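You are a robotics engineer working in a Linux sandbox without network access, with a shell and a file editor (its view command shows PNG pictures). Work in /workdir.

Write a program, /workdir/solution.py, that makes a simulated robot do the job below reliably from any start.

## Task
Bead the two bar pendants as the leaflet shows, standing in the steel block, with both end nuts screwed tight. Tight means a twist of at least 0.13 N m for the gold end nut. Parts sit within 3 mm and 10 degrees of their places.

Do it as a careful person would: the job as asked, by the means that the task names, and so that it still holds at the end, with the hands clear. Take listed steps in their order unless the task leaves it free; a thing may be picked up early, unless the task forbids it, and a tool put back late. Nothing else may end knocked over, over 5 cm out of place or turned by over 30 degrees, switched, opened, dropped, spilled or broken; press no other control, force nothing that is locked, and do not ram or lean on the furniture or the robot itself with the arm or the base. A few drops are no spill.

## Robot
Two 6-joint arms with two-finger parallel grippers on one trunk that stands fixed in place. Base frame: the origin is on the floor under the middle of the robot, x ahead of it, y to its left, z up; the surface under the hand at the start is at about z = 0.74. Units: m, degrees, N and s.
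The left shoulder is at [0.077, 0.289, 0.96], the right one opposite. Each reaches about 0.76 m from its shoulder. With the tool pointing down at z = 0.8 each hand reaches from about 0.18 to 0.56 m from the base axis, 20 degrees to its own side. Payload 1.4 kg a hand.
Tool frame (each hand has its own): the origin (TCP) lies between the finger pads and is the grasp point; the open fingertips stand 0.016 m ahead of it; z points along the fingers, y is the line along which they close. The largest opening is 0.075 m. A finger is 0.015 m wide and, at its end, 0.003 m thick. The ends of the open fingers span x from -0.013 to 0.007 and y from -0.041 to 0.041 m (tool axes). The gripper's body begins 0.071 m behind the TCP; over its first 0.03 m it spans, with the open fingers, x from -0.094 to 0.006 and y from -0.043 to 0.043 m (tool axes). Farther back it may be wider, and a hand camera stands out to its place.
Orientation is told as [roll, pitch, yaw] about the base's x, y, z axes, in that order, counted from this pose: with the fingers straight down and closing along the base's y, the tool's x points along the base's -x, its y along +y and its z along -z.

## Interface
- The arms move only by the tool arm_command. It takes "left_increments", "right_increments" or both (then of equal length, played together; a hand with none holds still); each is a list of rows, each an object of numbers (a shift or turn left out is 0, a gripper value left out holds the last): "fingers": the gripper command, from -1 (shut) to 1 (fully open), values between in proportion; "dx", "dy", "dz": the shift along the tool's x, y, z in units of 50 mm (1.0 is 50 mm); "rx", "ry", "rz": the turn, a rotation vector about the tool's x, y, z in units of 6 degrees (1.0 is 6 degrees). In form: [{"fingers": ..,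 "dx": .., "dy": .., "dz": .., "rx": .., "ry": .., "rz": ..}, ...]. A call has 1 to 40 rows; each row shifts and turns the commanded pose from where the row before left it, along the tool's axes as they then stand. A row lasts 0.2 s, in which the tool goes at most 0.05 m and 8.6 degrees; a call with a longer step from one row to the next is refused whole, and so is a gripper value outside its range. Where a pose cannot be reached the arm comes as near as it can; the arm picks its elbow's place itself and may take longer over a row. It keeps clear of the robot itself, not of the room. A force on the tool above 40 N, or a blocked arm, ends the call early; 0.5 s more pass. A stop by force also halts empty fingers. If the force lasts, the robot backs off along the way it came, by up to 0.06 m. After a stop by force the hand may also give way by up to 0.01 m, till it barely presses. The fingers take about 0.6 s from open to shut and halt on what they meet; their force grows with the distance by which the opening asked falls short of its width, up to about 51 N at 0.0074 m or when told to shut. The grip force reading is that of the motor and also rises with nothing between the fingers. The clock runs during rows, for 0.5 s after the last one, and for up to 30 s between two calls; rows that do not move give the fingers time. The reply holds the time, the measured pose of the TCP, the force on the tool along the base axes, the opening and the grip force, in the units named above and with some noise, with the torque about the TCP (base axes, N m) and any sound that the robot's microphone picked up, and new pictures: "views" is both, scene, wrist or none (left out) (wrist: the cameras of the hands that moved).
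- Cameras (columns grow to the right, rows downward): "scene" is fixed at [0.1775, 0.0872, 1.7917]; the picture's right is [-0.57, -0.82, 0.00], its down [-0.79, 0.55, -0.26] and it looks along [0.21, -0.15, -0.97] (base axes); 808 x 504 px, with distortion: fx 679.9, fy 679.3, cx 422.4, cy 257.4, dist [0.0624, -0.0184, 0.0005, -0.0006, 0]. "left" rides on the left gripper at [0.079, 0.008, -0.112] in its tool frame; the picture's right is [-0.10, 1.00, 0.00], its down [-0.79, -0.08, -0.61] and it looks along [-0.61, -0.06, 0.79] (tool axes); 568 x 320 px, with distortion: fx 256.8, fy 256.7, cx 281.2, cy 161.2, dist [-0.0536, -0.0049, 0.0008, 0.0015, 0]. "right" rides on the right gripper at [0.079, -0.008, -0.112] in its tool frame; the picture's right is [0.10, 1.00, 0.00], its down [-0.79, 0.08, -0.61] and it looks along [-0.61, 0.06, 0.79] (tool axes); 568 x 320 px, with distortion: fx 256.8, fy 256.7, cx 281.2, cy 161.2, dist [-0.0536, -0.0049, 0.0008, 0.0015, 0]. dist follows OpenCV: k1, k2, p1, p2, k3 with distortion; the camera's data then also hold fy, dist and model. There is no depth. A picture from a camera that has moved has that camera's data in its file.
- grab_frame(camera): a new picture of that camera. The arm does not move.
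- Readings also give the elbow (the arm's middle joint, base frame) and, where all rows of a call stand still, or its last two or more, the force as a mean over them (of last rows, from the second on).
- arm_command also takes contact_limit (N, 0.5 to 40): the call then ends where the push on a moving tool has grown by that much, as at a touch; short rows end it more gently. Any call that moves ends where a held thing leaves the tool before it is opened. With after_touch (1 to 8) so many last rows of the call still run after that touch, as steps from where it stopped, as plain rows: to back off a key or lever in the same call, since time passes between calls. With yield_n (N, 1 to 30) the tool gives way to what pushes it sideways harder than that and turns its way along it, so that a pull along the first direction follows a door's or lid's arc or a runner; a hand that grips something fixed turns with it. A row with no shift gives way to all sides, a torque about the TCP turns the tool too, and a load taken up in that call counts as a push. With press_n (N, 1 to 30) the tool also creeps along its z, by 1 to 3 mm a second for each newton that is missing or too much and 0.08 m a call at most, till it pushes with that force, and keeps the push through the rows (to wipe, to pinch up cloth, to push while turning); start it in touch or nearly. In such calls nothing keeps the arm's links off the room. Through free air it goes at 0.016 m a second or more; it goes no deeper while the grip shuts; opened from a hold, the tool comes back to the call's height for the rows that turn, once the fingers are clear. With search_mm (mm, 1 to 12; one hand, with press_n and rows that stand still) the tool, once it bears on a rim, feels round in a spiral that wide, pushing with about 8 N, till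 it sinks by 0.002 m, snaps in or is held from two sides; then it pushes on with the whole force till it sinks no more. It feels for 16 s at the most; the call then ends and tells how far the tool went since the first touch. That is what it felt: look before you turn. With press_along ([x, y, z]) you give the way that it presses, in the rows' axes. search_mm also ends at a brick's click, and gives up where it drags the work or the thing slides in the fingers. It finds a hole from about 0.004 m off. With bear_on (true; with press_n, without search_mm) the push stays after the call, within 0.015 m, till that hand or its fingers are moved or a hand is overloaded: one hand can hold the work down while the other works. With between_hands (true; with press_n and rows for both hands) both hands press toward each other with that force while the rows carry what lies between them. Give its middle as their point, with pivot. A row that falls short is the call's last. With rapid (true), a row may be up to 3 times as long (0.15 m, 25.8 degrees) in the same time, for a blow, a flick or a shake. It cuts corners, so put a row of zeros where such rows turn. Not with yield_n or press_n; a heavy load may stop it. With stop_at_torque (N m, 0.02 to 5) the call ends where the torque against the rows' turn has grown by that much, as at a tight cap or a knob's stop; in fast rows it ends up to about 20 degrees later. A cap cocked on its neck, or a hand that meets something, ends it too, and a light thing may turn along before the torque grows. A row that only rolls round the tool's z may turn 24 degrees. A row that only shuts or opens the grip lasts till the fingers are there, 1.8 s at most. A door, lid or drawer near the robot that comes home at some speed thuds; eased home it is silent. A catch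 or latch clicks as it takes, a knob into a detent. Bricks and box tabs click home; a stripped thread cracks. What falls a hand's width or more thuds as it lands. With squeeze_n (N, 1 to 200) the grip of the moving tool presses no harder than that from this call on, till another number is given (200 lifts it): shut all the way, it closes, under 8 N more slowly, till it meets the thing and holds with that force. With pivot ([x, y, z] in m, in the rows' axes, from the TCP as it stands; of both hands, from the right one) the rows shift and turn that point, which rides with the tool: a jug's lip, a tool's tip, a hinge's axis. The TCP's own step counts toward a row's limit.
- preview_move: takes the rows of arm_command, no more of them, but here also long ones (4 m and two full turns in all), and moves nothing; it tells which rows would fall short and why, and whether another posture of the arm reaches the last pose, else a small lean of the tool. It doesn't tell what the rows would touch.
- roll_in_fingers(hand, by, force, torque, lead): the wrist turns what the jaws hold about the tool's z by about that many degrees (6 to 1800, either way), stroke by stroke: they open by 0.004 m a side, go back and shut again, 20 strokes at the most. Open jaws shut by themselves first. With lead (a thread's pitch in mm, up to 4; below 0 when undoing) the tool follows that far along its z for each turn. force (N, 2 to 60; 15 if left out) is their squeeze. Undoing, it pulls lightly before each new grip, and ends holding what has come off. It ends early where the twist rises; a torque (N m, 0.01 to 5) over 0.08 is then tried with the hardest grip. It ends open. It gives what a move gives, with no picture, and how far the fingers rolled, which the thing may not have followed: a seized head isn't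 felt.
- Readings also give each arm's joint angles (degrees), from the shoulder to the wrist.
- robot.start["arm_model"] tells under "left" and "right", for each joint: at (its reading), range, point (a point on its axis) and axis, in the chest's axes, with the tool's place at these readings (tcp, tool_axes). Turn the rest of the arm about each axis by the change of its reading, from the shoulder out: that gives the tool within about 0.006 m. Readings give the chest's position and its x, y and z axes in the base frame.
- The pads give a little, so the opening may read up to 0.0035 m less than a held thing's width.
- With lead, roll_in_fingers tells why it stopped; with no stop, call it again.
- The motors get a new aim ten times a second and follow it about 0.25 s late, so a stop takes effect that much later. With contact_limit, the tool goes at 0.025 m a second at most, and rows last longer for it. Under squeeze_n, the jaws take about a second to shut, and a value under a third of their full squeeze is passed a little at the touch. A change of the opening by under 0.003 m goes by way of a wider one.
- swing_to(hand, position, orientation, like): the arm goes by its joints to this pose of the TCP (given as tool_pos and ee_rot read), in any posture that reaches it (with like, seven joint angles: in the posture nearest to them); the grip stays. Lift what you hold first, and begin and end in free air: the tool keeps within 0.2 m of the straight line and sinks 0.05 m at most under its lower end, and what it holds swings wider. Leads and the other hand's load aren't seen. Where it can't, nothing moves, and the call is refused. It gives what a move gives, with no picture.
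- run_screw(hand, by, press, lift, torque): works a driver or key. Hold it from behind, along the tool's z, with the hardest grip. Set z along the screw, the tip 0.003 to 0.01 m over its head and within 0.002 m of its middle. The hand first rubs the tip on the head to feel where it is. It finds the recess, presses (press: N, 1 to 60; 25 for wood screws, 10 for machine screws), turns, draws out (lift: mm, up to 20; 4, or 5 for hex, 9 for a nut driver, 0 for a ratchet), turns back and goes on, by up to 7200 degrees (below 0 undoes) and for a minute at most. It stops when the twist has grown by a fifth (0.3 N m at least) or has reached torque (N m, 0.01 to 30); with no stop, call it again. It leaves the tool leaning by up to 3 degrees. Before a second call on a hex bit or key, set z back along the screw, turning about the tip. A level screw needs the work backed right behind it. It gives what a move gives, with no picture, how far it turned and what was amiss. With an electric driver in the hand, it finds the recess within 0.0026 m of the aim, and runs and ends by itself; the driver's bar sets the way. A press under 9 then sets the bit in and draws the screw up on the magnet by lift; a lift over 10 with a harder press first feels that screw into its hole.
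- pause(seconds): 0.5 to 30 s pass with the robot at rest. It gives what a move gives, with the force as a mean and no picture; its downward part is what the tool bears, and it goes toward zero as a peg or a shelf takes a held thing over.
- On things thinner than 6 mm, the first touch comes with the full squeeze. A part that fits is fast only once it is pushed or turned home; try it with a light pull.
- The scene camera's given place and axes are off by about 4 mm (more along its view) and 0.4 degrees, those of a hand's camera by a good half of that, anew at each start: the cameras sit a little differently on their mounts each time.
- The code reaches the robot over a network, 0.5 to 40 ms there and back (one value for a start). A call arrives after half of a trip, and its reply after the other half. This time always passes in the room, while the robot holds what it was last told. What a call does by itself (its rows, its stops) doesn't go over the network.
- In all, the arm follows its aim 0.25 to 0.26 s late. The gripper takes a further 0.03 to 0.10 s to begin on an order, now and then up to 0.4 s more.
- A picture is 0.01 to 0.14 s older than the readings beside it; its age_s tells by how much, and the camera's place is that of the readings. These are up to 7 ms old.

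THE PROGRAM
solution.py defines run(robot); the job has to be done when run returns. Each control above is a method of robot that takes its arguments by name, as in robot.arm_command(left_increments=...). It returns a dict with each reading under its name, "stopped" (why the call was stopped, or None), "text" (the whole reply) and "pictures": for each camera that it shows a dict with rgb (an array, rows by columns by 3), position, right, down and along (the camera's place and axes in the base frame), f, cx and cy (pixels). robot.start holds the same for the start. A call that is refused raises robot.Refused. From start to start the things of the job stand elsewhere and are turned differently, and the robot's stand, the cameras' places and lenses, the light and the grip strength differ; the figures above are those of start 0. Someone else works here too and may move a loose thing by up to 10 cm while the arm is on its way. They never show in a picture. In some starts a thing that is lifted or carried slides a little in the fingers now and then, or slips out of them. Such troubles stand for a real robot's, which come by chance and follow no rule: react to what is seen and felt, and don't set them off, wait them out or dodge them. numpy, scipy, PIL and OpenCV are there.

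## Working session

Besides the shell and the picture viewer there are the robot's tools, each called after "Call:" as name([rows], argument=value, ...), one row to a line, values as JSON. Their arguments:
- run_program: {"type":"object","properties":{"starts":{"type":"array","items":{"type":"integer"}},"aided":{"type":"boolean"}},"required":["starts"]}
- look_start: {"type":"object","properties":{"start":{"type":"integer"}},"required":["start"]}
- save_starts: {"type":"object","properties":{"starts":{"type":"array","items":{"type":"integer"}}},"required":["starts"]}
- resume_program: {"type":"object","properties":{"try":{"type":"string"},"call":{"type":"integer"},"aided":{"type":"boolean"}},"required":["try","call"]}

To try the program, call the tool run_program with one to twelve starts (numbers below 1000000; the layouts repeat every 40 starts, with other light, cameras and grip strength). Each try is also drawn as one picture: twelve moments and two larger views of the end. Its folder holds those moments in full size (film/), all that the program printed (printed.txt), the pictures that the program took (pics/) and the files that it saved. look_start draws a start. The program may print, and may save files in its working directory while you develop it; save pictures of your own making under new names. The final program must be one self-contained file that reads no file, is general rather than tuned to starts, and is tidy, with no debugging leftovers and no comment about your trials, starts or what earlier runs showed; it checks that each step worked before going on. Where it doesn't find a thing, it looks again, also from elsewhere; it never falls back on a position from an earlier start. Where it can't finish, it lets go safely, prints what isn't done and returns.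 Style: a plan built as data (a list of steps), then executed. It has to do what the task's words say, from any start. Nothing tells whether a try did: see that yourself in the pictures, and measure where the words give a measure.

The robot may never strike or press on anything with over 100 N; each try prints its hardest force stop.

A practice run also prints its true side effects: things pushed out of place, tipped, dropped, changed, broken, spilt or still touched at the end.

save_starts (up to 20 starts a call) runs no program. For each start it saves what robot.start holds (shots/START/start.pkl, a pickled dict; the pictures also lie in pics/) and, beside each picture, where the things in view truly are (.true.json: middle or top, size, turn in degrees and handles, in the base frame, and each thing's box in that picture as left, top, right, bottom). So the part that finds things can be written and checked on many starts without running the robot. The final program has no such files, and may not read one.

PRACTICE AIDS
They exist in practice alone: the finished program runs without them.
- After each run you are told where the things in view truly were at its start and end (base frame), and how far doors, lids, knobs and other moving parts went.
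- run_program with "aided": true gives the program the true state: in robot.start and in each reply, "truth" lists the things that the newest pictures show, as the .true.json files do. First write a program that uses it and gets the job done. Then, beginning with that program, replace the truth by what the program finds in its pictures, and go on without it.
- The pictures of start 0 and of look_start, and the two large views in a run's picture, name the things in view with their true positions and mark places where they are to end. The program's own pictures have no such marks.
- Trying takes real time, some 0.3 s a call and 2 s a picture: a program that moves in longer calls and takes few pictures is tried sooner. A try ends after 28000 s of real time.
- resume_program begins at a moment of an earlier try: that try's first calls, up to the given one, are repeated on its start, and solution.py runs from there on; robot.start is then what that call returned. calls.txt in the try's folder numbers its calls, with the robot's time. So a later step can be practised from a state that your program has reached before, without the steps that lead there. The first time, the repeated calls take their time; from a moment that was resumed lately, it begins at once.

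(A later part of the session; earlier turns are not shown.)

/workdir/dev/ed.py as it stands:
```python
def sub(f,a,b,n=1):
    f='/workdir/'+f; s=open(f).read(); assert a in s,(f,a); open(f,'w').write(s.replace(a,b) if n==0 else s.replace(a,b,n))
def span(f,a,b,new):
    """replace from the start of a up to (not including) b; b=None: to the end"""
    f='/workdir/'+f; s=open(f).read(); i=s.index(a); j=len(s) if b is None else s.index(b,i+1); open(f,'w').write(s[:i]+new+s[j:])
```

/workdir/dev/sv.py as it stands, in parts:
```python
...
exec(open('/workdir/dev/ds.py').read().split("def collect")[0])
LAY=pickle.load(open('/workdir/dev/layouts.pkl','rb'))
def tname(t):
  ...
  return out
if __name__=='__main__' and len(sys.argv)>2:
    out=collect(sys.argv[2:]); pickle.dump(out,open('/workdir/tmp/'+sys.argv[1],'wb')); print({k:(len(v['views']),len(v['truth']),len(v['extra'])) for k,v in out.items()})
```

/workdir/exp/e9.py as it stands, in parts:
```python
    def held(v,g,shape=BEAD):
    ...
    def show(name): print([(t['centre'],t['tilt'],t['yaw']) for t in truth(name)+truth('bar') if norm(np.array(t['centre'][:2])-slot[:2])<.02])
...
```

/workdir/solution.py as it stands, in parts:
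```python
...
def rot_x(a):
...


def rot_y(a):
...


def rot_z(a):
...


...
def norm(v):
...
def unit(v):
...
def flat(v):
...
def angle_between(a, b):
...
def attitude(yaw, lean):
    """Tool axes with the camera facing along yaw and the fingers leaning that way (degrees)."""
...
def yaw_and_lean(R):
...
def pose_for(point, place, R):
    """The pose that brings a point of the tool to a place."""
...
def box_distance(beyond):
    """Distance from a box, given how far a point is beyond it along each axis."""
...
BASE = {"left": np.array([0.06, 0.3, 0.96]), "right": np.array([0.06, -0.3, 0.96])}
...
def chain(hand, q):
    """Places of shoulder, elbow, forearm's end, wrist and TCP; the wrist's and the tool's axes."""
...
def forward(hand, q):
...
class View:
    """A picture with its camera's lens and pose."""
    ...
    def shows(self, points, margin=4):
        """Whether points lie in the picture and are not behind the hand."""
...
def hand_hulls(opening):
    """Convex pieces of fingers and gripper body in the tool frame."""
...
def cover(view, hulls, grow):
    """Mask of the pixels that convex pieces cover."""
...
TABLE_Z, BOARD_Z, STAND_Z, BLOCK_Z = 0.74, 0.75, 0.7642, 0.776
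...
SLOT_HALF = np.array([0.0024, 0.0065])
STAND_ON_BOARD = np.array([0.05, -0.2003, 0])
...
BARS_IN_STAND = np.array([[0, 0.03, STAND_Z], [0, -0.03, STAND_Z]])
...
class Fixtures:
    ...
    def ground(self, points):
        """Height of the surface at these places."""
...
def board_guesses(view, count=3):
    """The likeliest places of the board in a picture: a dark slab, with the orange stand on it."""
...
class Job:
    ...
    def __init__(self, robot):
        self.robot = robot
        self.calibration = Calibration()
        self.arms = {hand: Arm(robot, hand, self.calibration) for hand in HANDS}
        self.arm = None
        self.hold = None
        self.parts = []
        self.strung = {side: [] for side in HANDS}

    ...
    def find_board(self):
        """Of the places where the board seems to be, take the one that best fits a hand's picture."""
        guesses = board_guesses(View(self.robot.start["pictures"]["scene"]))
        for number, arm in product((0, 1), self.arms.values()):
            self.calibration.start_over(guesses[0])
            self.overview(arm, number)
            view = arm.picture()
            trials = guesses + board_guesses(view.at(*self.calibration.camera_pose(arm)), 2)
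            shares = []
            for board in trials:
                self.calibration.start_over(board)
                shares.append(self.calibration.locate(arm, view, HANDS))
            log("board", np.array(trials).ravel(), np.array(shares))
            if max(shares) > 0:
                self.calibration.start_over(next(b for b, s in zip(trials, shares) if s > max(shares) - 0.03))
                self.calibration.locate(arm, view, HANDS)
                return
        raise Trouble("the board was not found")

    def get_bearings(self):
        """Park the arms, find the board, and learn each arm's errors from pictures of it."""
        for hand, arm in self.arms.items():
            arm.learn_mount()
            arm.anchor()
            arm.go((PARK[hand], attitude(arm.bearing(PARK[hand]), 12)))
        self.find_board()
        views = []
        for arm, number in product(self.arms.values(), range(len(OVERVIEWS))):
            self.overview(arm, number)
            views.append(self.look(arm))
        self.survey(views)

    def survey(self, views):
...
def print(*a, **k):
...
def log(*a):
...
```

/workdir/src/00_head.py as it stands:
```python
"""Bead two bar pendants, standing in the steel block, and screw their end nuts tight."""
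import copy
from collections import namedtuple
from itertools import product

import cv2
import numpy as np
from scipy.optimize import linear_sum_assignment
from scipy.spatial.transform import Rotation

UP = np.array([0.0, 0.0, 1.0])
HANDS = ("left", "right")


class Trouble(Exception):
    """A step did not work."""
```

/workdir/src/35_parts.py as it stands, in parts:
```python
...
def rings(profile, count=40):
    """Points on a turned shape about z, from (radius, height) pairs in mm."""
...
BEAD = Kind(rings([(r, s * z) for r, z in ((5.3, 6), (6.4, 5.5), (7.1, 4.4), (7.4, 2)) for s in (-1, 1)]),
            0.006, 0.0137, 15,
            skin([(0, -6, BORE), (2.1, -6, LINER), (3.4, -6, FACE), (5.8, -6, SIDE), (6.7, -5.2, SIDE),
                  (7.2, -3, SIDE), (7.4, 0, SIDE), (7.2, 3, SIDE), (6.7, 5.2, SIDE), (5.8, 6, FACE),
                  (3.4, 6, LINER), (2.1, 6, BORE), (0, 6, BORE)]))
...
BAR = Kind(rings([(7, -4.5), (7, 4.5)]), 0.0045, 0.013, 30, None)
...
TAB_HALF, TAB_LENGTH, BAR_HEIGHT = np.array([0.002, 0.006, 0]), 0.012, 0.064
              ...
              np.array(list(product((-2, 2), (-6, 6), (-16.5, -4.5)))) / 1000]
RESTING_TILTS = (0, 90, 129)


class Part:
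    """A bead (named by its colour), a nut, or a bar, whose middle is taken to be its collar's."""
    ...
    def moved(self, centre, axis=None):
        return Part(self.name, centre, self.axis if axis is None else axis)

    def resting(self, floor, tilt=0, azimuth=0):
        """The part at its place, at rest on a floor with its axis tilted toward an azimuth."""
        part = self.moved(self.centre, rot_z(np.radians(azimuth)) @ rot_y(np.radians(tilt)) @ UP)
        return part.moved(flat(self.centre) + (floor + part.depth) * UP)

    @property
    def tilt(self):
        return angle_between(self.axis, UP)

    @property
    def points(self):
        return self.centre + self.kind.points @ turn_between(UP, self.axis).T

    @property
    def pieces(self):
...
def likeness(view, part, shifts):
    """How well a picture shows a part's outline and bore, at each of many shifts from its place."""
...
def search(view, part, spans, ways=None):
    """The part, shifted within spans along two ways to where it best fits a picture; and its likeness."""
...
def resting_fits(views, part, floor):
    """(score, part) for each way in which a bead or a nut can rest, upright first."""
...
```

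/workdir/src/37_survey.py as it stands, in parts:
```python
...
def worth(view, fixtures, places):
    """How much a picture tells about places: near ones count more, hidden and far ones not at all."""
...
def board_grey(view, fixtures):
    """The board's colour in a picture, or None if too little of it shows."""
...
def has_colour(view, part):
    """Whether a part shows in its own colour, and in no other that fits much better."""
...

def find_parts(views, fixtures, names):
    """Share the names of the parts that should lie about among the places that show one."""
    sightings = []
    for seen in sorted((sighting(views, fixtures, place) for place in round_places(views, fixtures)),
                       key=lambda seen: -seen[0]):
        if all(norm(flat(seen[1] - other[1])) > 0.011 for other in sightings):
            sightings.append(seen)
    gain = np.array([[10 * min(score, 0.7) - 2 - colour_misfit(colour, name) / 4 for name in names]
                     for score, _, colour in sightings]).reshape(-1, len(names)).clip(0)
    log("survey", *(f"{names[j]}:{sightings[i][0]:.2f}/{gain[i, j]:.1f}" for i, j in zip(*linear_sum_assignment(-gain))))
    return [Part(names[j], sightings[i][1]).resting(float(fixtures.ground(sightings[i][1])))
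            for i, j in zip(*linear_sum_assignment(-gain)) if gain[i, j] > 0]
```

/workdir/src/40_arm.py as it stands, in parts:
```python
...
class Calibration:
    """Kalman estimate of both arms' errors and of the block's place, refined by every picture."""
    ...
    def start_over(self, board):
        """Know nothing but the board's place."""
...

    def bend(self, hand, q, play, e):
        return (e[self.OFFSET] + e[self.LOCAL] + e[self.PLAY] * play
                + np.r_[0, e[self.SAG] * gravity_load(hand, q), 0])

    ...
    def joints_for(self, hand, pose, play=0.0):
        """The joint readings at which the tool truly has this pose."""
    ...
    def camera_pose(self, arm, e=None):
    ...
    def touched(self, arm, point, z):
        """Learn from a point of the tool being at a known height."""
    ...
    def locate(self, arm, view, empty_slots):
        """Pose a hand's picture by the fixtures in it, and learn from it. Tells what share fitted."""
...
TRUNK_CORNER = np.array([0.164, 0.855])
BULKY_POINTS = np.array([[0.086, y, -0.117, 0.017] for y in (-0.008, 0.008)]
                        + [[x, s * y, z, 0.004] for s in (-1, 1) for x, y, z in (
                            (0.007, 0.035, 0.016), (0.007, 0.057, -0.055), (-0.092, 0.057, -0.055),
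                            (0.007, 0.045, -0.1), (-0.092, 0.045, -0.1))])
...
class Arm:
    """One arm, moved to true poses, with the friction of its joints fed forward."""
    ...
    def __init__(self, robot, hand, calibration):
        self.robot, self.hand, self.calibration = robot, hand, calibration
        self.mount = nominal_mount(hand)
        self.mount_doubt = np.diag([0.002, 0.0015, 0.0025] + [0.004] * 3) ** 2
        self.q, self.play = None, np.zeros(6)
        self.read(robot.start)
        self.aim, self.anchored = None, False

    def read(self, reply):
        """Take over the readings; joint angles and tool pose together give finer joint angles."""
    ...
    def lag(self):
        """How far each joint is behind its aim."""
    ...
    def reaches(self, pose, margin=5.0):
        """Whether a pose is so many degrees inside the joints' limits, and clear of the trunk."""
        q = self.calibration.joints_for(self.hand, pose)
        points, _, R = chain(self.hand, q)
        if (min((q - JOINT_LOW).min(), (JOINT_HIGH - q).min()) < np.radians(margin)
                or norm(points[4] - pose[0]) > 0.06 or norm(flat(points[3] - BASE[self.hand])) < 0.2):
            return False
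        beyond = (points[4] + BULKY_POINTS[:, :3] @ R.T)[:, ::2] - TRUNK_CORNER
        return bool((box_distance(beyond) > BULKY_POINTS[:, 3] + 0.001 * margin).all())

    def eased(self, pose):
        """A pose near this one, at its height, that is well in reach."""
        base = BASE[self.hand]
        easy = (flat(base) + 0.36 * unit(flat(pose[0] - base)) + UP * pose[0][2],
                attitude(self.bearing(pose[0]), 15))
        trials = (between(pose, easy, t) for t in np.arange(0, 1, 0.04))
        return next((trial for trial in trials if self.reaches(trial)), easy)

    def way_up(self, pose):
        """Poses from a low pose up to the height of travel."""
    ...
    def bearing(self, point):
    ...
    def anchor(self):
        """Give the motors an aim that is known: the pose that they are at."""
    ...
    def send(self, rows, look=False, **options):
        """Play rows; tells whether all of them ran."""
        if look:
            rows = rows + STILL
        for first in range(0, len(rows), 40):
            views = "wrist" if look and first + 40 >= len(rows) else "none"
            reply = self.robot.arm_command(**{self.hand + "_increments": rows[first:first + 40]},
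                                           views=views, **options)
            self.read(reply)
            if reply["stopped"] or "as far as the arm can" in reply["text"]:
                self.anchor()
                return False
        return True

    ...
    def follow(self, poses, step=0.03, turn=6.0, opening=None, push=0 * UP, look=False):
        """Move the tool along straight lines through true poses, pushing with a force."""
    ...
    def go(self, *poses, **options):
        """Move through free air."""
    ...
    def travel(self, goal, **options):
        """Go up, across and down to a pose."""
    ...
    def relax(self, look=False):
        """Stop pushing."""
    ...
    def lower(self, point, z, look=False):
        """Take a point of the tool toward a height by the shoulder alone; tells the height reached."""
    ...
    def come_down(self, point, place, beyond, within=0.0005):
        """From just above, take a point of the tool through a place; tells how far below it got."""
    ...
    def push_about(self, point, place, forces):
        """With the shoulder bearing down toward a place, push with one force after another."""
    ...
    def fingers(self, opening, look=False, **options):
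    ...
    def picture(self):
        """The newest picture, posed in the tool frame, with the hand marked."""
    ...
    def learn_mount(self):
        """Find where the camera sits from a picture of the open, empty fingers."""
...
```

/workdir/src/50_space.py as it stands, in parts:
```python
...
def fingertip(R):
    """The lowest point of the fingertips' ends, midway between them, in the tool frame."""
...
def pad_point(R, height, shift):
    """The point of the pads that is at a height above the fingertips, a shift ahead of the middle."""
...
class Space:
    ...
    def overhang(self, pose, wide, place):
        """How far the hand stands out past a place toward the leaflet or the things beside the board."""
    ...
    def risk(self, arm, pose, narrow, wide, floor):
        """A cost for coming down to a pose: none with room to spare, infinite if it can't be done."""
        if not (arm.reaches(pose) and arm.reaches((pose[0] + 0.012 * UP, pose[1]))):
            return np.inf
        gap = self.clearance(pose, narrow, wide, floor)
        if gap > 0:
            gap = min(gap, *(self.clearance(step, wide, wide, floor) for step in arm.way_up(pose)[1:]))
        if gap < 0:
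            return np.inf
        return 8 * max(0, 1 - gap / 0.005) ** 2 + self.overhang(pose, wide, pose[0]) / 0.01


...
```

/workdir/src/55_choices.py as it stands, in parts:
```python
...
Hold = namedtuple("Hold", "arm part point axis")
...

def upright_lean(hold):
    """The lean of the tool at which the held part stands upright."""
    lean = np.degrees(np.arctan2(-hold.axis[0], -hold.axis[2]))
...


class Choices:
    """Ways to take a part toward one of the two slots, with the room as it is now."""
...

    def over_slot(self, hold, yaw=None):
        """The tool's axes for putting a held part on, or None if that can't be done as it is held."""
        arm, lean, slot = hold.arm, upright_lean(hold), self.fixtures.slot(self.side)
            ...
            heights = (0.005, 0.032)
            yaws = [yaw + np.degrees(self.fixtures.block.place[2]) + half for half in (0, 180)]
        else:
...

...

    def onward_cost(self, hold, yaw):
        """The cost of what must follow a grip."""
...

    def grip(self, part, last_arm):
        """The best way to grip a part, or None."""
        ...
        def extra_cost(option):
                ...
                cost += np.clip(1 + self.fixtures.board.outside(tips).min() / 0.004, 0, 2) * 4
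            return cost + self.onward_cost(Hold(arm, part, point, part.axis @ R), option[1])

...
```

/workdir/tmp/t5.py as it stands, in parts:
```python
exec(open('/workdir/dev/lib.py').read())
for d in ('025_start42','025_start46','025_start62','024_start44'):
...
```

```bash
cd /workdir && cp -r src tmp/src_027 && cat > src/58_bench.py <<'E'
# ---------------------------------------------------------------- keeping track of the work

PARK = {"left": np.array([0.22, 0.42, 0.97]), "right": np.array([0.22, -0.42, 0.97])}
SIGN = {"left": 1, "right": -1}
KIT = ["red", "green", "white", "white", "blue", "blue", "black", "yellow", "nut", "nut", "pink", "purple"]
# Place over the board, yaw, lean and opening of the left hand; the right hand mirrors them.
OVERVIEWS = [((-0.09, 0.12, 0.93), -25, 15, 0.04), ((-0.06, 0.02, 0.9), -10, 25, 0.02),
             ((0.01, 0.06, 0.91), -90, -15, 0.075), ((0.01, 0.19, 0.91), -90, -15, 0.02),
             ((0.01, 0.33, 0.91), -80, -15, 0.075)]
OVERVIEW_SHIFTS = [(0, 0, 0), (0.04, 0.04, 0), (-0.04, -0.03, 0), (0.02, -0.05, 0)]


class Bench:
    """Both arms, and what their cameras have told about the things on the table."""

    def __init__(self, robot):
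        self.robot = robot
        self.calibration = Calibration()
        self.arms = {hand: Arm(robot, hand, self.calibration) for hand in HANDS}
        self.arm = None
        self.hold = None
        self.parts = []
        self.strung = {side: [] for side in HANDS}
        self.grey = dict.fromkeys(HANDS, np.full(3, 4.8))
        self.overview_shifts = cycle(OVERVIEW_SHIFTS)

    @property
    def fixtures(self):
        return self.calibration.fixtures()

    def choices(self, side, part):
        others = [other for other in self.parts if other is not part]
        return Choices(self.arms, self.fixtures, others, self.strung, side)

    def park(self):
        """Move the working arm out of the way."""
        if self.arm:
            place = PARK[self.arm.hand]
            self.arm.travel((place, attitude(self.arm.bearing(place), 12)))
        self.arm = None

    def use(self, arm):
        if arm is not self.arm:
            self.park()
        self.arm = arm
        return arm

    def look(self):
        """The working hand's newest picture, posed by the fixtures that it shows."""
        arm = self.arm
        view = arm.picture()
        if self.hold:
            view.hidden |= cover(view, [self.hold.part.moved(self.hold.point, self.hold.axis).points], 5)
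        view.located = self.calibration.locate(arm, view, [side for side in HANDS if not self.strung[side]])
        grey = board_grey(view, self.fixtures)
        view.grey = self.grey[arm.hand] = self.grey[arm.hand] if grey is None else grey
        log("look", arm.hand[0], view.located > 0, f"{view.fits.sum()}/{len(view.fits)}")
        return view

    def overview(self, arm, number, shift=(0, 0, 0)):
        """Take a hand to one of the places from which it sees much of the table."""
        place, yaw, lean, opening = OVERVIEWS[number]
        side = SIGN[arm.hand]
        pose = self.fixtures.board.point(np.add(place, shift) * [1, side, 1]), attitude(side * yaw, lean)
        self.use(arm).travel(arm.eased(pose), opening=opening, look=True)
        arm.learn_mount()

    def try_board(self, board, view):
        """Start the calibration afresh with the board near a place; tells what share of a picture fits."""
        for _ in range(3):
            self.calibration.start_over(board)
            share = self.calibration.locate(self.arm, view, ())
            board = board - self.calibration.displacement(self.arm.hand)
        return share

    def find_board(self):
        """Of the places where the board seems to be, take the one that best fits a hand's picture."""
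        guesses = board_guesses(View(self.robot.start["pictures"]["scene"]))
        for number, arm in product((0, 1), self.arms.values()):
            self.calibration.start_over(guesses[0])
            self.overview(arm, number, next(self.overview_shifts))
            view = arm.picture()
            trials = guesses + board_guesses(view.at(*self.calibration.camera_pose(arm)), 2)
            shares = [self.try_board(board, view) for board in trials]
            log("board", np.array(trials).ravel(), np.array(shares))
            if max(shares) > 0:
                self.try_board(next(b for b, s in zip(trials, shares) if s > max(shares) - 0.03), view)
                log("board at", self.calibration.board * [1000, 1000, 57.3])
                return
        raise Trouble("the board was not found")

    def survey(self):
        """Look over the table with both hands, and note where the loose parts are."""
        views, shift = [], next(self.overview_shifts)
        for arm in sorted(self.arms.values(), key=lambda arm: arm is not self.arm):
            for number in range(len(OVERVIEWS)):
                self.overview(arm, number, shift)
                views.append(self.look())
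            if sum(view.located > 0 for view in views[-len(OVERVIEWS):]) < 2:
                raise Lost(f"the {arm.hand} hand's pictures do not fit the board")
        fixtures, used = self.fixtures, sum(self.strung.values(), [])
        pendants = [fixtures.slot(side) + rings([(7.5, 0), (7.5, 15 * len(names) - 6)])
                    for side, names in self.strung.items() if names]
        for view in views:
            view.hidden |= cover(view, pendants, 2)
        self.parts = find_bars(views, fixtures, 2 - used.count("bar"))
        self.parts += find_parts(views, fixtures, list((Counter(KIT) - Counter(used)).elements()))
        log("parts", *(f"{part.name}{np.round(part.centre[:2] * 1e3)}" for part in self.parts))

    def find(self, name):
        found = [part for part in self.parts if part.name == name]
        if not found:
            raise Trouble(f"no {name} part was found")
        return max(found, key=lambda part: part.centre[1])

    def sight(self, view, part, span):
        """Correct a part's place by a picture; tells its likeness."""
        seen, score = search(view, part, (span, span))
        log("sighted", part.name, (seen.centre - part.centre) * 1e3, round(score, 2), seen.centre * 1e3)
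        if score < 0.28 or not (part.kind is BAR or has_colour(view, seen)):
            raise Trouble(f"the {part.name} part is not where it was seen")
        part.centre = seen.centre
        return score

    def inspect(self, part):
        """Look at a bead or a nut closely from three sides, to tell how it rests."""
        floor, views = float(self.fixtures.ground(part.centre)), []
        space = self.choices(None, part).space
        arms = sorted(self.arms.values(), key=lambda arm: norm(part.centre - BASE[arm.hand]))
        for turns in ((-50, -30, -15), (50, 30, 15), (0,)):
            for arm, turn, lean in product(arms, turns, (-15, -5, 5, 15, 25, 35, 45)):
                pose = pose_for(0.01 * UP, part.centre + 0.045 * UP, attitude(arm.bearing(part.centre) + turn, lean))
                if space.risk(arm, pose, 0, 0.05, floor) < 3:
                    self.use(arm).travel(pose, opening=0.05, look=True)
                    views.append(self.look())
                    break
        if not views:
            raise Trouble(f"the {part.name} part can't be seen closely")
        self.sight(views[-1], part, 0.009)
        fits = resting_fits(views, part, floor)
        _, best = max(fits, key=lambda fit: fit[0])
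        log("inspected", part.name, len(views), round(fits[0][0], 2), round(max(fit[0] for fit in fits[1:]), 2), round(best.tilt), best.axis)
        part.centre, part.axis, part.inspected = best.centre, best.axis, True

    def as_expected(self, part):
        """Check a part from just above it; where it rests in another way, find out how."""
        view, place = self.look(), part.centre
        score = self.sight(view, part, 0.009)
        if not (part.kind is BAR or part.inspected or (part.kind is BEAD and part.tilt < 15 and score > 0.78)):
            upright, *lying = (fit[0] for fit in resting_fits([view], part, float(self.fixtures.ground(place))))
            log("resting", round(upright, 2), round(max(lying), 2))
            if part.tilt > 15 or upright < max(lying) + 0.08:
                self.inspect(part)
                return False
        return norm(part.centre - place) < 0.004

    def check_hold(self):
        if not HELD_WIDTHS[0] < self.arm.opening < HELD_WIDTHS[1]:
            raise Trouble("the fingers do not hold the part")

    def measure_hold(self, view):
        """Find the held part in a picture; its height in the fingers is known from the grip."""
        self.check_hold()
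        arm, part, point, axis = self.hold
        view = view.at(*arm.mount)
        view.hidden = cover(view, hand_hulls(arm.opening), 1)
        ways = np.array([unit(np.cross(arm.pose[1][2], [0, 1, 0])), [0, 1, 0]])
        seen, score = search(view, part.moved(point, axis), (0.009, 0.0015), ways)
        log("hold", seen.centre * 1e3, (seen.centre - point) * 1e3, round(score, 2))
        self.hold = self.hold._replace(point=seen.centre)

    def rod_tip(self, view, side):
        """Where the tip of a seated bar is, or None if it does not show."""
        tip = Part("tip", self.fixtures.slot(side) + BAR_HEIGHT * UP)
        seen, score = search(view, tip, (0.003, 0.005))
        log("rod", (seen.centre - tip.centre) * 1e3, round(score, 2))
        return seen.centre if score > 0.35 else None

    def height_on_bar(self, name, side):
        """The height of a bead's or a nut's middle once it is put on."""
        if name == "nut":
            return BLOCK_Z + BAR_HEIGHT + 0.003
        return BLOCK_Z + 2 * BAR.half + (2 * len(self.strung[side]) - 1) * BEAD.half

    def shows_on_bar(self, view, name, side):
        """Whether a picture shows the part that was put on last in its place."""
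        if name == "bar":
            return self.rod_tip(view, side) is not None
        part = Part(name, flat(self.fixtures.slot(side)) + self.height_on_bar(name, side) * UP)
        seen, score = search(view, part, (0.003, 0.003))
        log("on bar", name, (seen.centre - part.centre) * 1e3, round(score, 2))
        return score > 0.42

    def confirm(self, name, side):
        """Make sure that a part is on, if need be from other sides, and note it."""
        arm, over = self.arm, self.fixtures.slot(side) + (BAR_HEIGHT + 0.03) * UP
        for turn in (None, 25, -25):
            if turn:
                arm.travel(arm.eased((over, attitude(arm.bearing(over) + turn, 18))), opening=0.04, look=True)
            if self.shows_on_bar(self.look(), name, side):
                self.strung[side].append(name)
                return
        raise Trouble(f"the {name} part is not in its place")
E
cat > src/60_job.py <<'E'
# ---------------------------------------------------------------- the skills

TAB_TILT = np.radians(10)
TAB_PUSHES = np.repeat([[2.5, 0, -0.5], [0.3, 3, -0.5], [2, 0.3, -1], [0.3, 2, -1], [0.3, 0.3, -1.5]], 3, 0)
TIP_SEARCH = np.array([[0, 0], [1.5, 0], [-1.5, 0], [0, 0], [3, 0], [-3, 0], [0, 1.3], [0, -1.3]]) / 1000
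WRIST_STIFFNESS = 0.15      # N m for each degree that the wrist lags
SEATED_TWIST, TIGHT_TWIST, LEAST_TWIST = 0.06, 0.2, 0.155


class Job(Bench):
    """Taking the parts and putting them together."""

    def __init__(self, robot):
        super().__init__(robot)
        self.upright = None

    def pick(self, part, grip):
        """Set the fingertips down on either side of a part and shut them; False if it lies otherwise."""
        arm, R, point, opening = grip
        floor = float(self.fixtures.ground(part.centre))
        height = R[2] @ (point - fingertip(R))

        def level():
            return flat(part.centre) + (floor + height) * UP

        self.use(arm).travel(pose_for(point, level() + 0.025 * UP, R), opening=opening, look=True)
        if not self.as_expected(part):
            return False
        for _ in range(4):
            arm.go(pose_for(point, level() + 0.016 * UP, R), step=0.006)
            depth = arm.come_down(point, level(), 0.005, 0.001)
            if depth > 0.0025:
                depth = level()[2] - arm.lower(point, level()[2] - 0.011)
            log("touch", round(depth * 1e3, 1))
            if not -0.004 < depth < 0.008:
                raise Trouble("the fingertips did not meet the surface")
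            arm.relax(look=True)
            self.calibration.touched(arm, fingertip(R), floor)
            self.sight(self.look(), part, 0.005)
            off = (level() - arm.place(point)) @ rot_z(np.radians(yaw_and_lean(R)[0]))
            log("off", off * 1e3)
            if abs(off[0]) < 0.0025 and abs(off[1]) < 0.0035:
                break
        arm.fingers(0, squeeze_n=part.kind.squeeze)
        log("shut", round(arm.opening * 1e3, 1))
        self.check_hold()
        p, R = arm.pose
        middle = ((part.centre - p) @ R) * [1, 0, 1]
        middle += R[2] * (part.centre[2] - floor - R[2] @ (middle - fingertip(R)))
        self.hold = Hold(arm, part, middle, held_axis(part, R))
        self.parts.remove(part)
        arm.go((p + 0.004 * UP, R), (p + 0.02 * UP, R), step=0.008, look=True)
        self.measure_hold(self.look())
        return True

    def release(self):
        self.check_hold()
        self.hold = None
        self.arm.relax()
        self.arm.fingers(0.025)

    def put_down(self, side):
        """Put the held part on a free place of the board."""
        arm, part, point, axis = self.hold
        placing = self.choices(side, part).put_down(self.hold)
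        if placing is None:
            raise Trouble("there is no room to put a part down")
        _, place, R = placing
        log("put down", place * 1e3, np.round(yaw_and_lean(R)), round(angle_between(R @ axis, UP)))
        arm.travel(pose_for(point, place + 0.012 * UP, R), look=True)
        self.measure_hold(self.look())
        arm.lower(point, place[2] - 0.004)
        self.parts.append(part.moved(arm.place(self.hold.point), R @ axis).settled(BOARD_Z))
        self.release()

    def bring(self, name, side):
        """Get a part into a hand that can put it on; returns the tool's axes for that."""
        for _ in range(10):
            if self.hold:
                return self.upright
            part = self.find(name)
            choices = self.choices(side, part)
            grip = choices.grip(part, self.arm)
            if grip is None:
                raise Trouble(f"there is no way to grip the {name} part")
            self.upright = choices.over_slot(Hold(grip.arm, part, grip.point, held_axis(part, grip.R)), grip.R)
            log("grip", name, part.centre * 1e3, grip.arm.hand, np.round(yaw_and_lean(grip.R)), grip.point * 1e3, self.upright is not None)
            if self.pick(part, grip) and self.upright is None:
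                self.put_down(side)
        raise Trouble(f"the {name} part could not be brought into reach")

    def seat(self, name, side):
        """Stand a bar in a slot: a corner of its tab goes in first and slides into the slot's corner."""
        upright = self.bring(name, side)
        arm, way = self.arm, np.array([-1, SIGN[side], 0])
        for twist in np.radians([0, 4, -4, 0, 7, -7]):
            block = self.fixtures.block.R
            R = rot_z(twist) @ upright
            tilt = block @ rot_y(way[0] * TAB_TILT) @ rot_x(-way[1] * TAB_TILT) @ block.T

            def corner():
                return (self.hold.point - (BAR.half + TAB_LENGTH) * self.hold.axis
                        + upright.T @ block @ (way * TAB_HALF))

            def entry():
                return self.fixtures.slot(side) + block @ (way * [0.0005, 0.003, 0])

            over = pose_for(corner(), entry() + 0.014 * UP, tilt @ R)
            if norm(flat(arm.pose[0] - over[0])) < 0.02:
                arm.go(over, step=0.008, look=True)
            else:
                arm.travel(over, look=True)
            self.measure_hold(self.look())
            slot = self.fixtures.slot(side)
            self.calibration.block_touched()
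            if arm.come_down(corner(), entry(), 0.003, 0.0008) < 0:
                arm.lower(corner(), BLOCK_Z - 0.003)
            nook, pushes = slot + block @ (way * [*SLOT_HALF, 0]), (TAB_PUSHES * (way + UP)) @ block.T
            arm.push_about(corner(), nook - 0.002 * UP, pushes)
            log("  slid", (arm.place(corner()) - nook) @ block * 1e3)
            arm.follow([pose_for(corner(), nook - 0.006 * UP, R)], turn=2.5, push=pushes[-1])
            log("  upright", (arm.place(corner()) - nook) @ block * 1e3)
            point, seated = self.hold.point, slot + BAR.half * UP
            if arm.place(corner())[2] < BLOCK_Z - 0.004:
                arm.follow([pose_for(point, seated, R)], step=0.003, push=-1.5 * UP)
                log("seated", (arm.place(point) - seated) * 1e3)
                if arm.place(point)[2] < seated[2] + 0.0025:
                    break
            arm.go((flat(arm.pose[0]) + over[0][2] * UP, arm.pose[1]), step=0.005)
        else:
            raise Trouble("the bar did not go into its slot")
        self.release()
        arm.go(pose_for(point, seated + 0.03 * UP, R), pose_for(point, seated + 0.075 * UP, R),
               step=0.02, look=True)
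        self.confirm(name, side)

    def put_on(self, name, side):
        """Bring a bead or a nut onto a bar's tip; returns the tip's place and the tool's axes."""
        R = self.bring(name, side)
        arm, ahead = self.arm, rot_z(np.radians(yaw_and_lean(R)[0]))

        def end():
            return self.hold.point - self.hold.part.kind.half * self.hold.axis

        arm.travel(pose_for(end(), self.fixtures.slot(side) + (BAR_HEIGHT + 0.013) * UP, R), look=True)
        for offset in TIP_SEARCH:
            view = self.look()
            self.measure_hold(view)
            tip = self.rod_tip(view, side)
            if tip is None:
                tip = self.fixtures.slot(side) + BAR_HEIGHT * UP
            log("  over", (arm.place(end()) - tip) @ ahead * 1e3)
            self.calibration.block_touched()
            if arm.come_down(end(), tip + ahead[:, :2] @ offset, 0.0055) > 0.003:
                return tip, R
            arm.lower(end(), tip[2] + 0.014, look=True)
        raise Trouble(f"the {name} part did not go on")

    def string(self, name, side):
        """Thread a bead onto a bar and lower it toward the one before."""
        tip, R = self.put_on(name, side)
        arm, _, point, _ = self.hold
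        low = flat(tip) + max(self.height_on_bar(name, side) + 0.004, tip[2] - 0.025) * UP
        arm.follow([pose_for(point, low, R)], step=0.005)
        log("lowered", (arm.place(point) - low) * 1e3)
        self.release()
        arm.go(pose_for(point, tip + 0.012 * UP, R), step=0.012, look=True)
        self.confirm(name, side)

    def cap(self, name, side):
        """Set a nut on a bar's tip."""
        tip, R = self.put_on(name, side)
        arm, _, point, _ = self.hold
        arm.follow([pose_for(point, tip + 0.003 * UP, R)], push=-UP)
        log("capped", (arm.place(point) - tip) * 1e3)
        self.release()
        arm.go(pose_for(point, tip + 0.022 * UP, R), step=0.012, look=True)
        self.confirm(name, side)

    def stroke_for(self, side):
        """An arm, and the poses of its widest clockwise stroke about a nut."""
        nut = self.fixtures.slot(side) + (BAR_HEIGHT + 0.001) * UP
        for span in range(90, 20, -10):
            for arm in sorted(self.arms.values(), key=lambda arm: arm is not self.arm):
                turns = [attitude(arm.bearing(nut) + turn, 15) for turn in np.linspace(span, -span, span // 4 + 2)]
                poses = [pose_for(pad_point(R, 0.0065, 0), nut, R) for R in turns]
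                if all(arm.reaches(pose) and self.calibration.joints_for(arm.hand, pose)[2] > arm.STRETCHED
                       for pose in poses):
                    return arm, poses
        raise Trouble("no arm can turn the nut")

    def twist(self, poses, **options):
        """Turn the held nut through poses; tells the wrist's torque at the end."""
        self.check_hold()
        self.arm.follow(poses, **options)
        log("   turned", np.degrees(self.arm.lag), self.arm.reply[self.arm.hand + "_moment"][2], round(self.arm.opening * 1e3, 1))
        return -np.degrees(self.arm.lag[5]) * WRIST_STIFFNESS

    def pull_tight(self, poses, friction):
        """From a stroke's end, turn on in short steps with a hard grip; tells whether the nut is tight."""
        arm, first, at = self.arm, max(0, len(poses) // 2 - 4), len(poses) - 1
        best = 0
        for squeeze in (44, 50, 200):
            arm.go(*poses[first:at][::-1], turn=8.4)
            arm.fingers(0, squeeze_n=squeeze)
            log("squeeze", squeeze, arm.reply[arm.hand + "_grip_force"], round(friction, 3))
            for at in range(first + 1, min(first + 9, len(poses))):
                best = max(best, self.twist(poses[at:at + 1], turn=4.2) - friction)
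                if best > TIGHT_TWIST:
                    break
            arm.relax()
            arm.fingers(0.024)
            if not SEATED_TWIST < best < TIGHT_TWIST:
                break
        log("pulled", round(best, 3))
        if best < LEAST_TWIST:
            arm.go(*poses[at:], turn=8.4)
        return best > LEAST_TWIST

    def tighten(self, name, side):
        """Screw a nut down, stroke by stroke, and pull it tight."""
        arm, poses = self.stroke_for(side)
        self.use(arm).travel((poses[0][0] + 0.025 * UP, poses[0][1]), opening=0.025, look=True)
        self.look()
        arm.go(poses[0], step=0.006)
        torques = []
        for stroke in range(450 // len(poses)):
            starting = stroke * len(poses) < 45
            arm.fingers(0, squeeze_n=10 if starting else 26)
            torques.append(self.twist(poses[1:], turn=8.4, push=-1.0 * starting * UP))
            arm.fingers(0.024)
            friction = np.median([0.07, 0.07] + torques[:-1][:10])
            if not starting and torques[-1] > friction + SEATED_TWIST and self.pull_tight(poses, friction):
                arm.go((arm.pose[0] + 0.03 * UP, arm.pose[1]), step=0.01, look=True)
                self.look()
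                return
            arm.go(*poses[-2::-1], turn=8.4)
        raise Trouble("the nut did not get tight")

    def free_hand(self, keep=()):
        """Open the working hand and lift it clear, after putting down what it holds, unless that is kept."""
        arm = self.arm
        if arm is None:
            return
        arm.relax()
        if self.hold and arm.opening < HELD_WIDTHS[0]:
            self.hold = None
        if self.hold and self.hold.part.kind not in keep:
            self.put_down(arm.hand)
        if not self.hold:
            arm.fingers(max(arm.opening, 0.025))
        arm.go(*arm.way_up(arm.pose))
E
cat > src/90_plan.py <<'E'
# ---------------------------------------------------------------- the plan

PLAN = [
    (Job.seat, "bar", "left"), (Job.seat, "bar", "right"),
    (Job.string, "red", "left"), (Job.string, "green", "right"),
    (Job.string, "white", "left"), (Job.string, "blue", "right"),
    (Job.string, "black", "left"), (Job.string, "yellow", "right"),
    (Job.string, "white", "left"), (Job.string, "blue", "right"),
    (Job.cap, "nut", "left"), (Job.tighten, "nut", "left"),
    (Job.cap, "nut", "right"), (Job.tighten, "nut", "right"),
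]
ATTEMPTS = 6


def carry_out(job, skill, name, side):
    """Do one step; after trouble, look at the table again and try anew. Tells whether it is done."""
    for attempt in range(ATTEMPTS):
        log("=====", skill.__name__, name, side, attempt)
        try:
            if attempt:
                job.free_hand(keep=("bar",))
            if not job.hold:
                if job.lost or attempt == ATTEMPTS // 2:
                    job.get_bearings()
                elif attempt:
                    job.survey()
            skill(job, name, side)
            return True
        except (Trouble, job.robot.Refused) as trouble:
            print(f"{skill.__name__} {name} ({side}): {trouble}")
    return False


def run(robot):
    job = Job(robot)
    left_to_do = list(dropwhile(lambda step: carry_out(job, *step), PLAN))
    for ending in (job.free_hand, job.free_hand, job.park):
        with suppress(Trouble, robot.Refused):
            ending()
    for skill, name, side in left_to_do:
        print(f"Not done: {skill.__name__} {name} ({side})")
    if not left_to_do:
        print("Both pendants are beaded and their nuts are tight.")
E
cat > tmp/ed1.py <<'E'
exec(open('/workdir/dev/ed.py').read())
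sub('src/00_head.py','from collections import namedtuple\nfrom itertools import product','from collections import Counter, namedtuple\nfrom contextlib import suppress\nfrom itertools import cycle, dropwhile, product')
sub('src/58_bench.py','''                raise Lost(f"the {arm.hand} hand's pictures do not fit the board")''','''                self.lost = True
                raise Trouble(f"the {arm.hand} hand's pictures do not fit the board")''')
sub('src/58_bench.py','''        self.arm = None
        self.hold = None
''','''        self.lost = True
        self.arm = None
        self.hold = None
''')
sub('src/58_bench.py','''    def survey(self):''','''    def get_bearings(self):
        """Park the arms, find the board and survey the table, learning the arms' errors on the way."""
        self.park()
        for hand, arm in self.arms.items():
            if not arm.anchored:
                arm.learn_mount()
                arm.anchor()
                arm.go((PARK[hand], attitude(arm.bearing(PARK[hand]), 12)))
        self.find_board()
        self.lost = False
        self.survey()

    def survey(self):''')
sub('src/58_bench.py','self.overview(arm, number, next(self.overview_shifts))','self.overview(arm, number)')
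sub('src/60_job.py','self.hold.part.kind not in keep','self.hold.part.name not in keep')
sub('src/40_arm.py','''    def bend(self''','''    def displacement(self, hand):
        """How far an arm's root seems to be off its place, as a change of the board's place."""
        return flat(self.x[self.index[hand]][self.ROOT][:3])

    def block_touched(self):
        """The block is loose, so that work on it may shift it."""
        self.P[-3:, -3:] += np.diag([0.0004, 0.0004, 0.004]) ** 2

    def bend(self''')
sub('src/40_arm.py','''        self.aim, self.anchored = None, False
''','''        self.aim, self.anchored = None, False
        self.trunk_margin = 0.0
''')
sub('src/40_arm.py','''        points, _, R = chain(self.hand, q)
        if (min(''','''        points = chain(self.hand, q)[0]
        if (min(''')
span('src/40_arm.py','''        beyond = (points[4] + BULKY''','''    def eased''','''        return self.trunk_gap(pose) > 0.001 * margin

    def trunk_gap(self, pose):
        """How far the hand is from where the robot takes its trunk to be."""
        p, R = forward(self.hand, self.calibration.joints_for(self.hand, pose))
        beyond = (p + BULKY_POINTS[:, :3] @ R.T)[:, ::2] - TRUNK_CORNER
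        return (box_distance(beyond) - BULKY_POINTS[:, 3]).min() - self.trunk_margin

''')
sub('src/40_arm.py','''                self.anchor()
                return False''','''                log("short", [line for line in reply["text"].split("\\n") if "as far as" in line])
                self.trunk_margin += 0.006 * ("robot's body" in reply["text"])
                self.anchor()
                return False''')
sub('src/50_space.py','''        return 8 * max(0, 1 - gap / 0.005) ** 2 + self.overhang(pose, wide, pose[0]) / 0.01''',
'''        return (8 * max(0, 1 - gap / 0.005) ** 2 + 2 * max(0, 1 - arm.trunk_gap(pose) / 0.02)
                + self.overhang(pose, wide, pose[0]) / 0.01)''')
sub('src/35_parts.py','''    @property
    def tilt(self):''','''    def settled(self, floor):
        """The part as it comes to rest when it is let go on a floor."""
        tilt = min(self.tilt, 180 - self.tilt) if self.kind is BEAD else self.tilt
        tilt = min(RESTING_TILTS, key=lambda resting: abs(resting - tilt))
        return self.resting(floor, tilt, np.degrees(np.arctan2(self.axis[1], self.axis[0])))

    @property
    def tilt(self):''')
sub('src/35_parts.py','RESTING_TILTS = (0, 90, 129)','RESTING_TILTS = (0, 90, 129)\nHELD_WIDTHS = (0.0095, 0.0165)')
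sub('src/55_choices.py','''def upright_lean(hold):''','''def held_axis(part, R):
    """A part's axis in the tool frame, once the pads have squared it."""
    axis = part.axis @ R
    return unit(axis * ([0, 1, 0] if abs(axis[1]) > 0.7 else [1, 0, 1]))


def upright_lean(hold):''')
sub('src/55_choices.py','def over_slot(self, hold, yaw=None):','def over_slot(self, hold, taken_at):')
sub('src/55_choices.py','''"""The tool's axes for putting a held part on, or None if that can't be done as it is held."""''','''"""The tool's axes for putting a part on as it is held, or None; taken_at are those of the grip."""''')
sub('src/55_choices.py','''            yaws = [yaw + np.degrees(self.fixtures.block.place[2]) + half for half in (0, 180)]''',
'''            turn = np.degrees(self.fixtures.block.place[2] - self.fixtures.stand.place[2])
            yaws = [yaw_and_lean(taken_at)[0] + turn + half for half in (0, 180)]''')
span('src/55_choices.py','    def onward_cost','    def grip(self','''    def onward_cost(self, hold, R):
        """The cost of what must follow a grip."""
        bar = hold.part.kind is BAR
        key = (hold.arm.hand, round(upright_lean(hold)), abs(hold.axis[1]) > 0.7, bar and round(yaw_and_lean(R)[0]))
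        if key not in self.known:
            if self.over_slot(hold, R) is not None:
                self.known[key] = 0
            else:
                placing = None if bar else self.put_down(hold)
                self.known[key] = 5 + placing[0] if placing else np.inf
        return self.known[key]

''')
sub('src/55_choices.py','Hold(arm, part, point, part.axis @ R), option[1])','Hold(arm, part, point, held_axis(part, R)), R)')
sub('src/37_survey.py','''def find_parts(''','''def find_bars(views, fixtures, count):
    """The bars that the stand most clearly holds."""
    def evidence(bar):
        weights = np.array([worth(view, fixtures, bar.centre + 0.01 * UP) for view in views])
        scores = [search(view, bar, (0.004, 0.004))[1] if weight else 0 for view, weight in zip(views, weights)]
        log("bar", np.array(scores), weights)
        return weights @ scores / (weights.sum() + 0.03)

    bars = [Part("bar", place + BAR.half * UP) for place in fixtures.board.point(STAND_ON_BOARD + BARS_IN_STAND)]
    return sorted(bars, key=evidence, reverse=True)[:count]


def find_parts(''')
E
python3 tmp/ed1.py && python3 dev/build.py && python3 -m pyflakes solution.py 2>&1 | head
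```

```text
python3.13: No module named pyflakes
```

```bash
cd /workdir && cat > dev/plan.py <<'E'
"""ideal-world run of the planner on layouts"""
exec(open('/workdir/dev/lib.py').read())
import time
LAY=pickle.load(open('/workdir/dev/layouts.pkl','rb'))
def tname(t):
    n=t['name']; return 'bar' if 'bar' in n else 'nut' if 'nut' in n else n.split()[0]
class RB:
    Refused=Exception
    start=pickle.load(open('/workdir/shots/0/start.pkl','rb'))
def world(i,az=None):
    L=LAY[i]; job=Job(RB); b=[t for t in L if 'board' in t['name']][0]
    job.calibration.start_over(np.array([b['centre'][0],b['centre'][1],0.]))
    F=job.fixtures
    job.parts=[Part("bar", place + BAR.half * UP) for place in F.board.point(STAND_ON_BOARD + BARS_IN_STAND)]
    for t in L:
        if 'bead' in t['name'].split() or 'nut' in t['name']:
            c=np.array(t['centre']); tilt=t['tilt'] if 15<t['tilt']<165 else 0
            job.parts.append(Part(tname(t),c).resting(float(F.ground(c)),tilt,t['yaw'] if az is None else az))
    return job
def play(job,only=None):
    out=[]
    for skill,name,side in PLAN:
        if skill is Job.tighten:
            if only is None: a,p=job.stroke_for(side); out.append(f'T{a.hand[0]}{len(p)}')
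            continue
        try: part=job.find(name)
        except Trouble: out.append(name+'?'); job.strung[side].append(name); continue
        s=name[:2]+(str(round(part.tilt)) if part.tilt>15 else '')+':'
        if only and not only(part): job.parts.remove(part); job.strung[side].append(name); continue
        for k in range(7):
            ch=job.choices(side,part); g=ch.grip(part,job.arm)
            if g is None: s+='NOGRIP'; break
            job.arm=g.arm; h=Hold(g.arm,part,g.point,held_axis(part,g.R))
            y,l=yaw_and_lean(g.R); s+=f'{g.arm.hand[0]}{l:.0f}'+('e' if abs(h.axis[1])>.7 else '')
            if ch.over_slot(h,g.R) is not None: break
            _,place,R=ch.put_down(h); job.parts.remove(part)
            part=part.moved(place,R@h.axis); s+=f'>{yaw_and_lean(R)[1]:.0f}'+(f'({part.tilt:.0f})' if part.tilt>1 else '')+','
            part=part.settled(BOARD_Z); job.parts.append(part)
        else: s+='LOOP'
        job.parts.remove(part); job.strung[side].append(name); out.append(s)
    return out
if __name__=='__main__':
    for i in [int(a) for a in sys.argv[1:]] or range(40):
        t=time.process_time(); o=play(world(i)); print(i,*[x for x in o if not x.endswith(('l21','r21')) or ',' in x],'%.0fs'%(time.process_time()-t))
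E
(python3 dev/plan.py $(seq 0 19) > tmp/o0.txt 2>&1 & python3 dev/plan.py $(seq 20 39) > tmp/o1.txt 2>&1; wait); cat tmp/o0.txt tmp/o1.txt
```

```text
0 wh:r28 Tl12 Tr12 1s
Traceback (most recent call last):
  File "/workdir/dev/plan.py", line 44, in <module>
    t=time.process_time(); o=play(world(i)); print(i,*[x for x in o if not x.endswith(('l21','r21')) or ',' in x],'%.0fs'%(time.process_time()-t))
                             ~~~~^^^^^^^^^^
  File "/workdir/dev/plan.py", line 24, in play
    if only is None: a,p=job.stroke_for(side); out.append(f'T{a.hand[0]}{len(p)}')
                         ~~~~~~~~~~~~~~^^^^^^
  File "/workdir/src/60_job.py", line 190, in stroke_for
    raise Trouble("no arm can turn the nut")
Trouble: no arm can turn the nut
20 bl:l-15>-15,l21 ye:l-7>-7,l21 wh90:l42>-28(20),l21 Tl24 nu129:r6>45(90),r-22>45(23),r21 Tr24 45s
21 bl:l17 Tl24 Tr24 1s
22 bl:l25 wh:l25 Tr24 Tr24 1s
23 wh:l25 bl:r25 bl:l25 ye:l21>21,r21 Tr24 Tr24 36s
24 wh:r12 bl:l-15>-15,l21 wh:l25 Tl24 Tr24 15s
25 wh:r28 bl:l25 bl:l28 bl:r25 Tl24 nu90:r21e>12(90),r38>-28(24),r21 Tr24 14s
26 Tl24 Tr24 2s
27 bl129:l-0>-28(157),l21 bl90:r-0e>12(90),r45>-28(163),r17 Tr24 Tr24 15s
28 gr90:r45>-28(17),r21 wh:l25 Tl12 Tr12 11s
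29 re:l25 gr:r28 Tr24 Tr24 3s
30 re:r-0>-0,r21 gr:r17 bl:l-7>-7,l21 ye:r28 Tr24 Tr24 30s
31 re:r25 nu90:r21e>12(90),r38>-28(24),r21 Tl24 Tl24 14s
32 wh:l25 bl:r28 bl:r25 bl:r17 Tr22 Tr24 13s
33 gr:r25 wh:l17 Tr24 Tr24 2s
34 gr:l-7>-7,l21 bl:l-7>-7,l21 Tr24 Tr24 36s
35 bl:l-7>-7,l21 ye:l28 bl:l-7>-7,l21 Tl24 Tr24 24s
36 wh:l25 Tl24 Tr24 10s
37 bl:NOGRIP Tr24 nu129:r21>-15(93),r45>-28(17),r21 Tr24 23s
38 re:r25 wh:l-7>-7,l21 bl:r25 Tr24 Tr24 15s
39 Tl24 Tr24 1s
```

```bash
cd /workdir && cat > tmp/ed1.py <<'E'
exec(open('/workdir/dev/ed.py').read())
span('src/60_job.py','''        for span in range(90, 20, -10):''','''        raise Trouble("no arm can turn''','''        arms = sorted(self.arms.values(), key=lambda arm: arm is not self.arm)
        for span, lean, arm in product(range(90, 10, -10), (15, 21, 27), arms):
            turns = [attitude(arm.bearing(nut) + turn, lean) for turn in np.linspace(span, -span, span // 4 + 2)]
            poses = [pose_for(pad_point(R, 0.0065, 0), nut, R) for R in turns]
            if all(arm.reaches(pose) and self.calibration.joints_for(arm.hand, pose)[2] > arm.STRETCHED
                   for pose in poses):
                return arm, poses
''')
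sub('dev/plan.py',"out.append(f'T{a.hand[0]}{len(p)}')","out.append(f'T{a.hand[0]}{len(p)}/{yaw_and_lean(p[0][1])[1]:.0f}')")
E
python3 tmp/ed1.py; (python3 dev/plan.py $(seq 0 9) > tmp/o0.txt 2>&1 & python3 dev/plan.py $(seq 10 19) > tmp/o1.txt 2>&1; wait); cat tmp/o0.txt tmp/o1.txt; python3 - <<'E'
import pickle
L=pickle.load(open('/workdir/dev/layouts.pkl','rb'))
print([(t['name'],t['centre']) for t in L[37]])
print(sorted(set((tuple(t['centre'][:2])) for l in L for t in l if 'block' in t['name'])))
E
```

```text
0 wh:r28 Tl19/27 Tr19/27 1s
1 re:r25 gr:l25 bl:l25 Tr17/27 Tr24/15 4s
2 re:l-15>-15,l21 ye:l-7>-7,l21 wh:l25 bl:l-7>-7,l21 nu:l12 Tl24/15 Tr24/15 43s
3 ba:r25 bl:r28 ye:r33>33,r25 nu:r25 Tl24/15 Tl17/27 11s
4 wh:l-7>-7,l21 bl:l25 wh:l17 bl:l-7>-7,l21 nu:l12 Tl24/15 Tr24/15 33s
5 gr:l25 bl:r17 Tr24/15 Tr24/15 3s
6 wh:l25 bl:l25 ye:r33>33,r21 wh:r25 Tr22/15 Tr24/15 11s
7 bl129:r12>-28(169),r21 Tr24/15 Tr24/15 6s
8 gr:l25 bl:l25 ye:l25 wh:r33>33,r21 Tr17/27 Tr24/15 8s
9 wh:l25 Tr24/15 Tr24/15 3s
10 wh:l25 bl:l21>21,r21 bl:l25 ye:r25 Tr22/15 Tr24/15 35s
11 gr:l25 bl:l25 ye:r17 Tr24/15 nu129:r17>-22(90),r45>-28(17),r21 Tr24/15 17s
12 Tl24/15 Tl24/15 1s
13 bl:l45>45,r21 bl:l21>21,r21 ye:l21>21,r21 bl:l33>33,r21 Tr24/15 Tr24/15 83s
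14 wh90:l38>-28(24),l21 bl:l-7>-7,l21 bl:l17 Tr24/15 Tr24/15 28s
15 gr:l25 bl:l28 ye:l25 Tr17/27 nu90:r17e>12(90),l45>-28(17),r21 Tr24/15 22s
16 re:r-7>-7,r21 bl:r25 bl:r-0>-0,l17 wh:l25 bl:l-0>-0,l21 nu:r28 Tr24/15 nu90:r21e>12(90),r38>-28(24),r21 Tr24/15 34s
17 re:r17 gr:l25 wh:l28 Tr24/15 Tr24/15 2s
18 gr:r25 bl:l25 bl:l42>42,l25 Tr17/27 Tr24/15 7s
19 gr:l21>21,r21 wh:r28 bl:r25 wh:r33>33,r21 Tr22/15 Tr24/15 41s
[('gold pendant bar', [0.425, -0.27, 0.79]), ('red bead', [0.44, 0.187, 0.756]), ('white bead', [0.527, -0.064, 0.746]), ('black bead', [0.575, 0.129, 0.746]), ('white bead', [0.471, 0.011, 0.756]), ('gold pendant bar', [0.425, -0.33, 0.79]), ('green bead', [0.239, -0.209, 0.746]), ('blue bead', [0.453, -0.048, 0.756]), ('yellow bead', [0.241, 0.224, 0.746]), ('blue bead', [0.255, -0.008, 0.746]), ('gold end nut', [0.327, -0.219, 0.758]), ('gold end nut', [0.412, -0.431, 0.747]), ('purple bead', [0.32, 0.122, 0.756]), ('pink bead', [0.375, 0.17, 0.756]), ('steel beading block', [0.385, -0.1, 0.763]), ('grey beading board', [0.375, -0.1, 0.752])]
[(0.335, -0.1), (0.385, -0.1), (0.385, -0.05), (0.385, 0.0), (0.385, 0.05), (0.435, -0.15), (0.435, -0.1), (0.435, -0.05), (0.435, 0.0), (0.435, 0.05), (0.485, -0.15), (0.485, -0.1), (0.485, -0.05), (0.485, 0.0), (0.485, 0.05)]
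```

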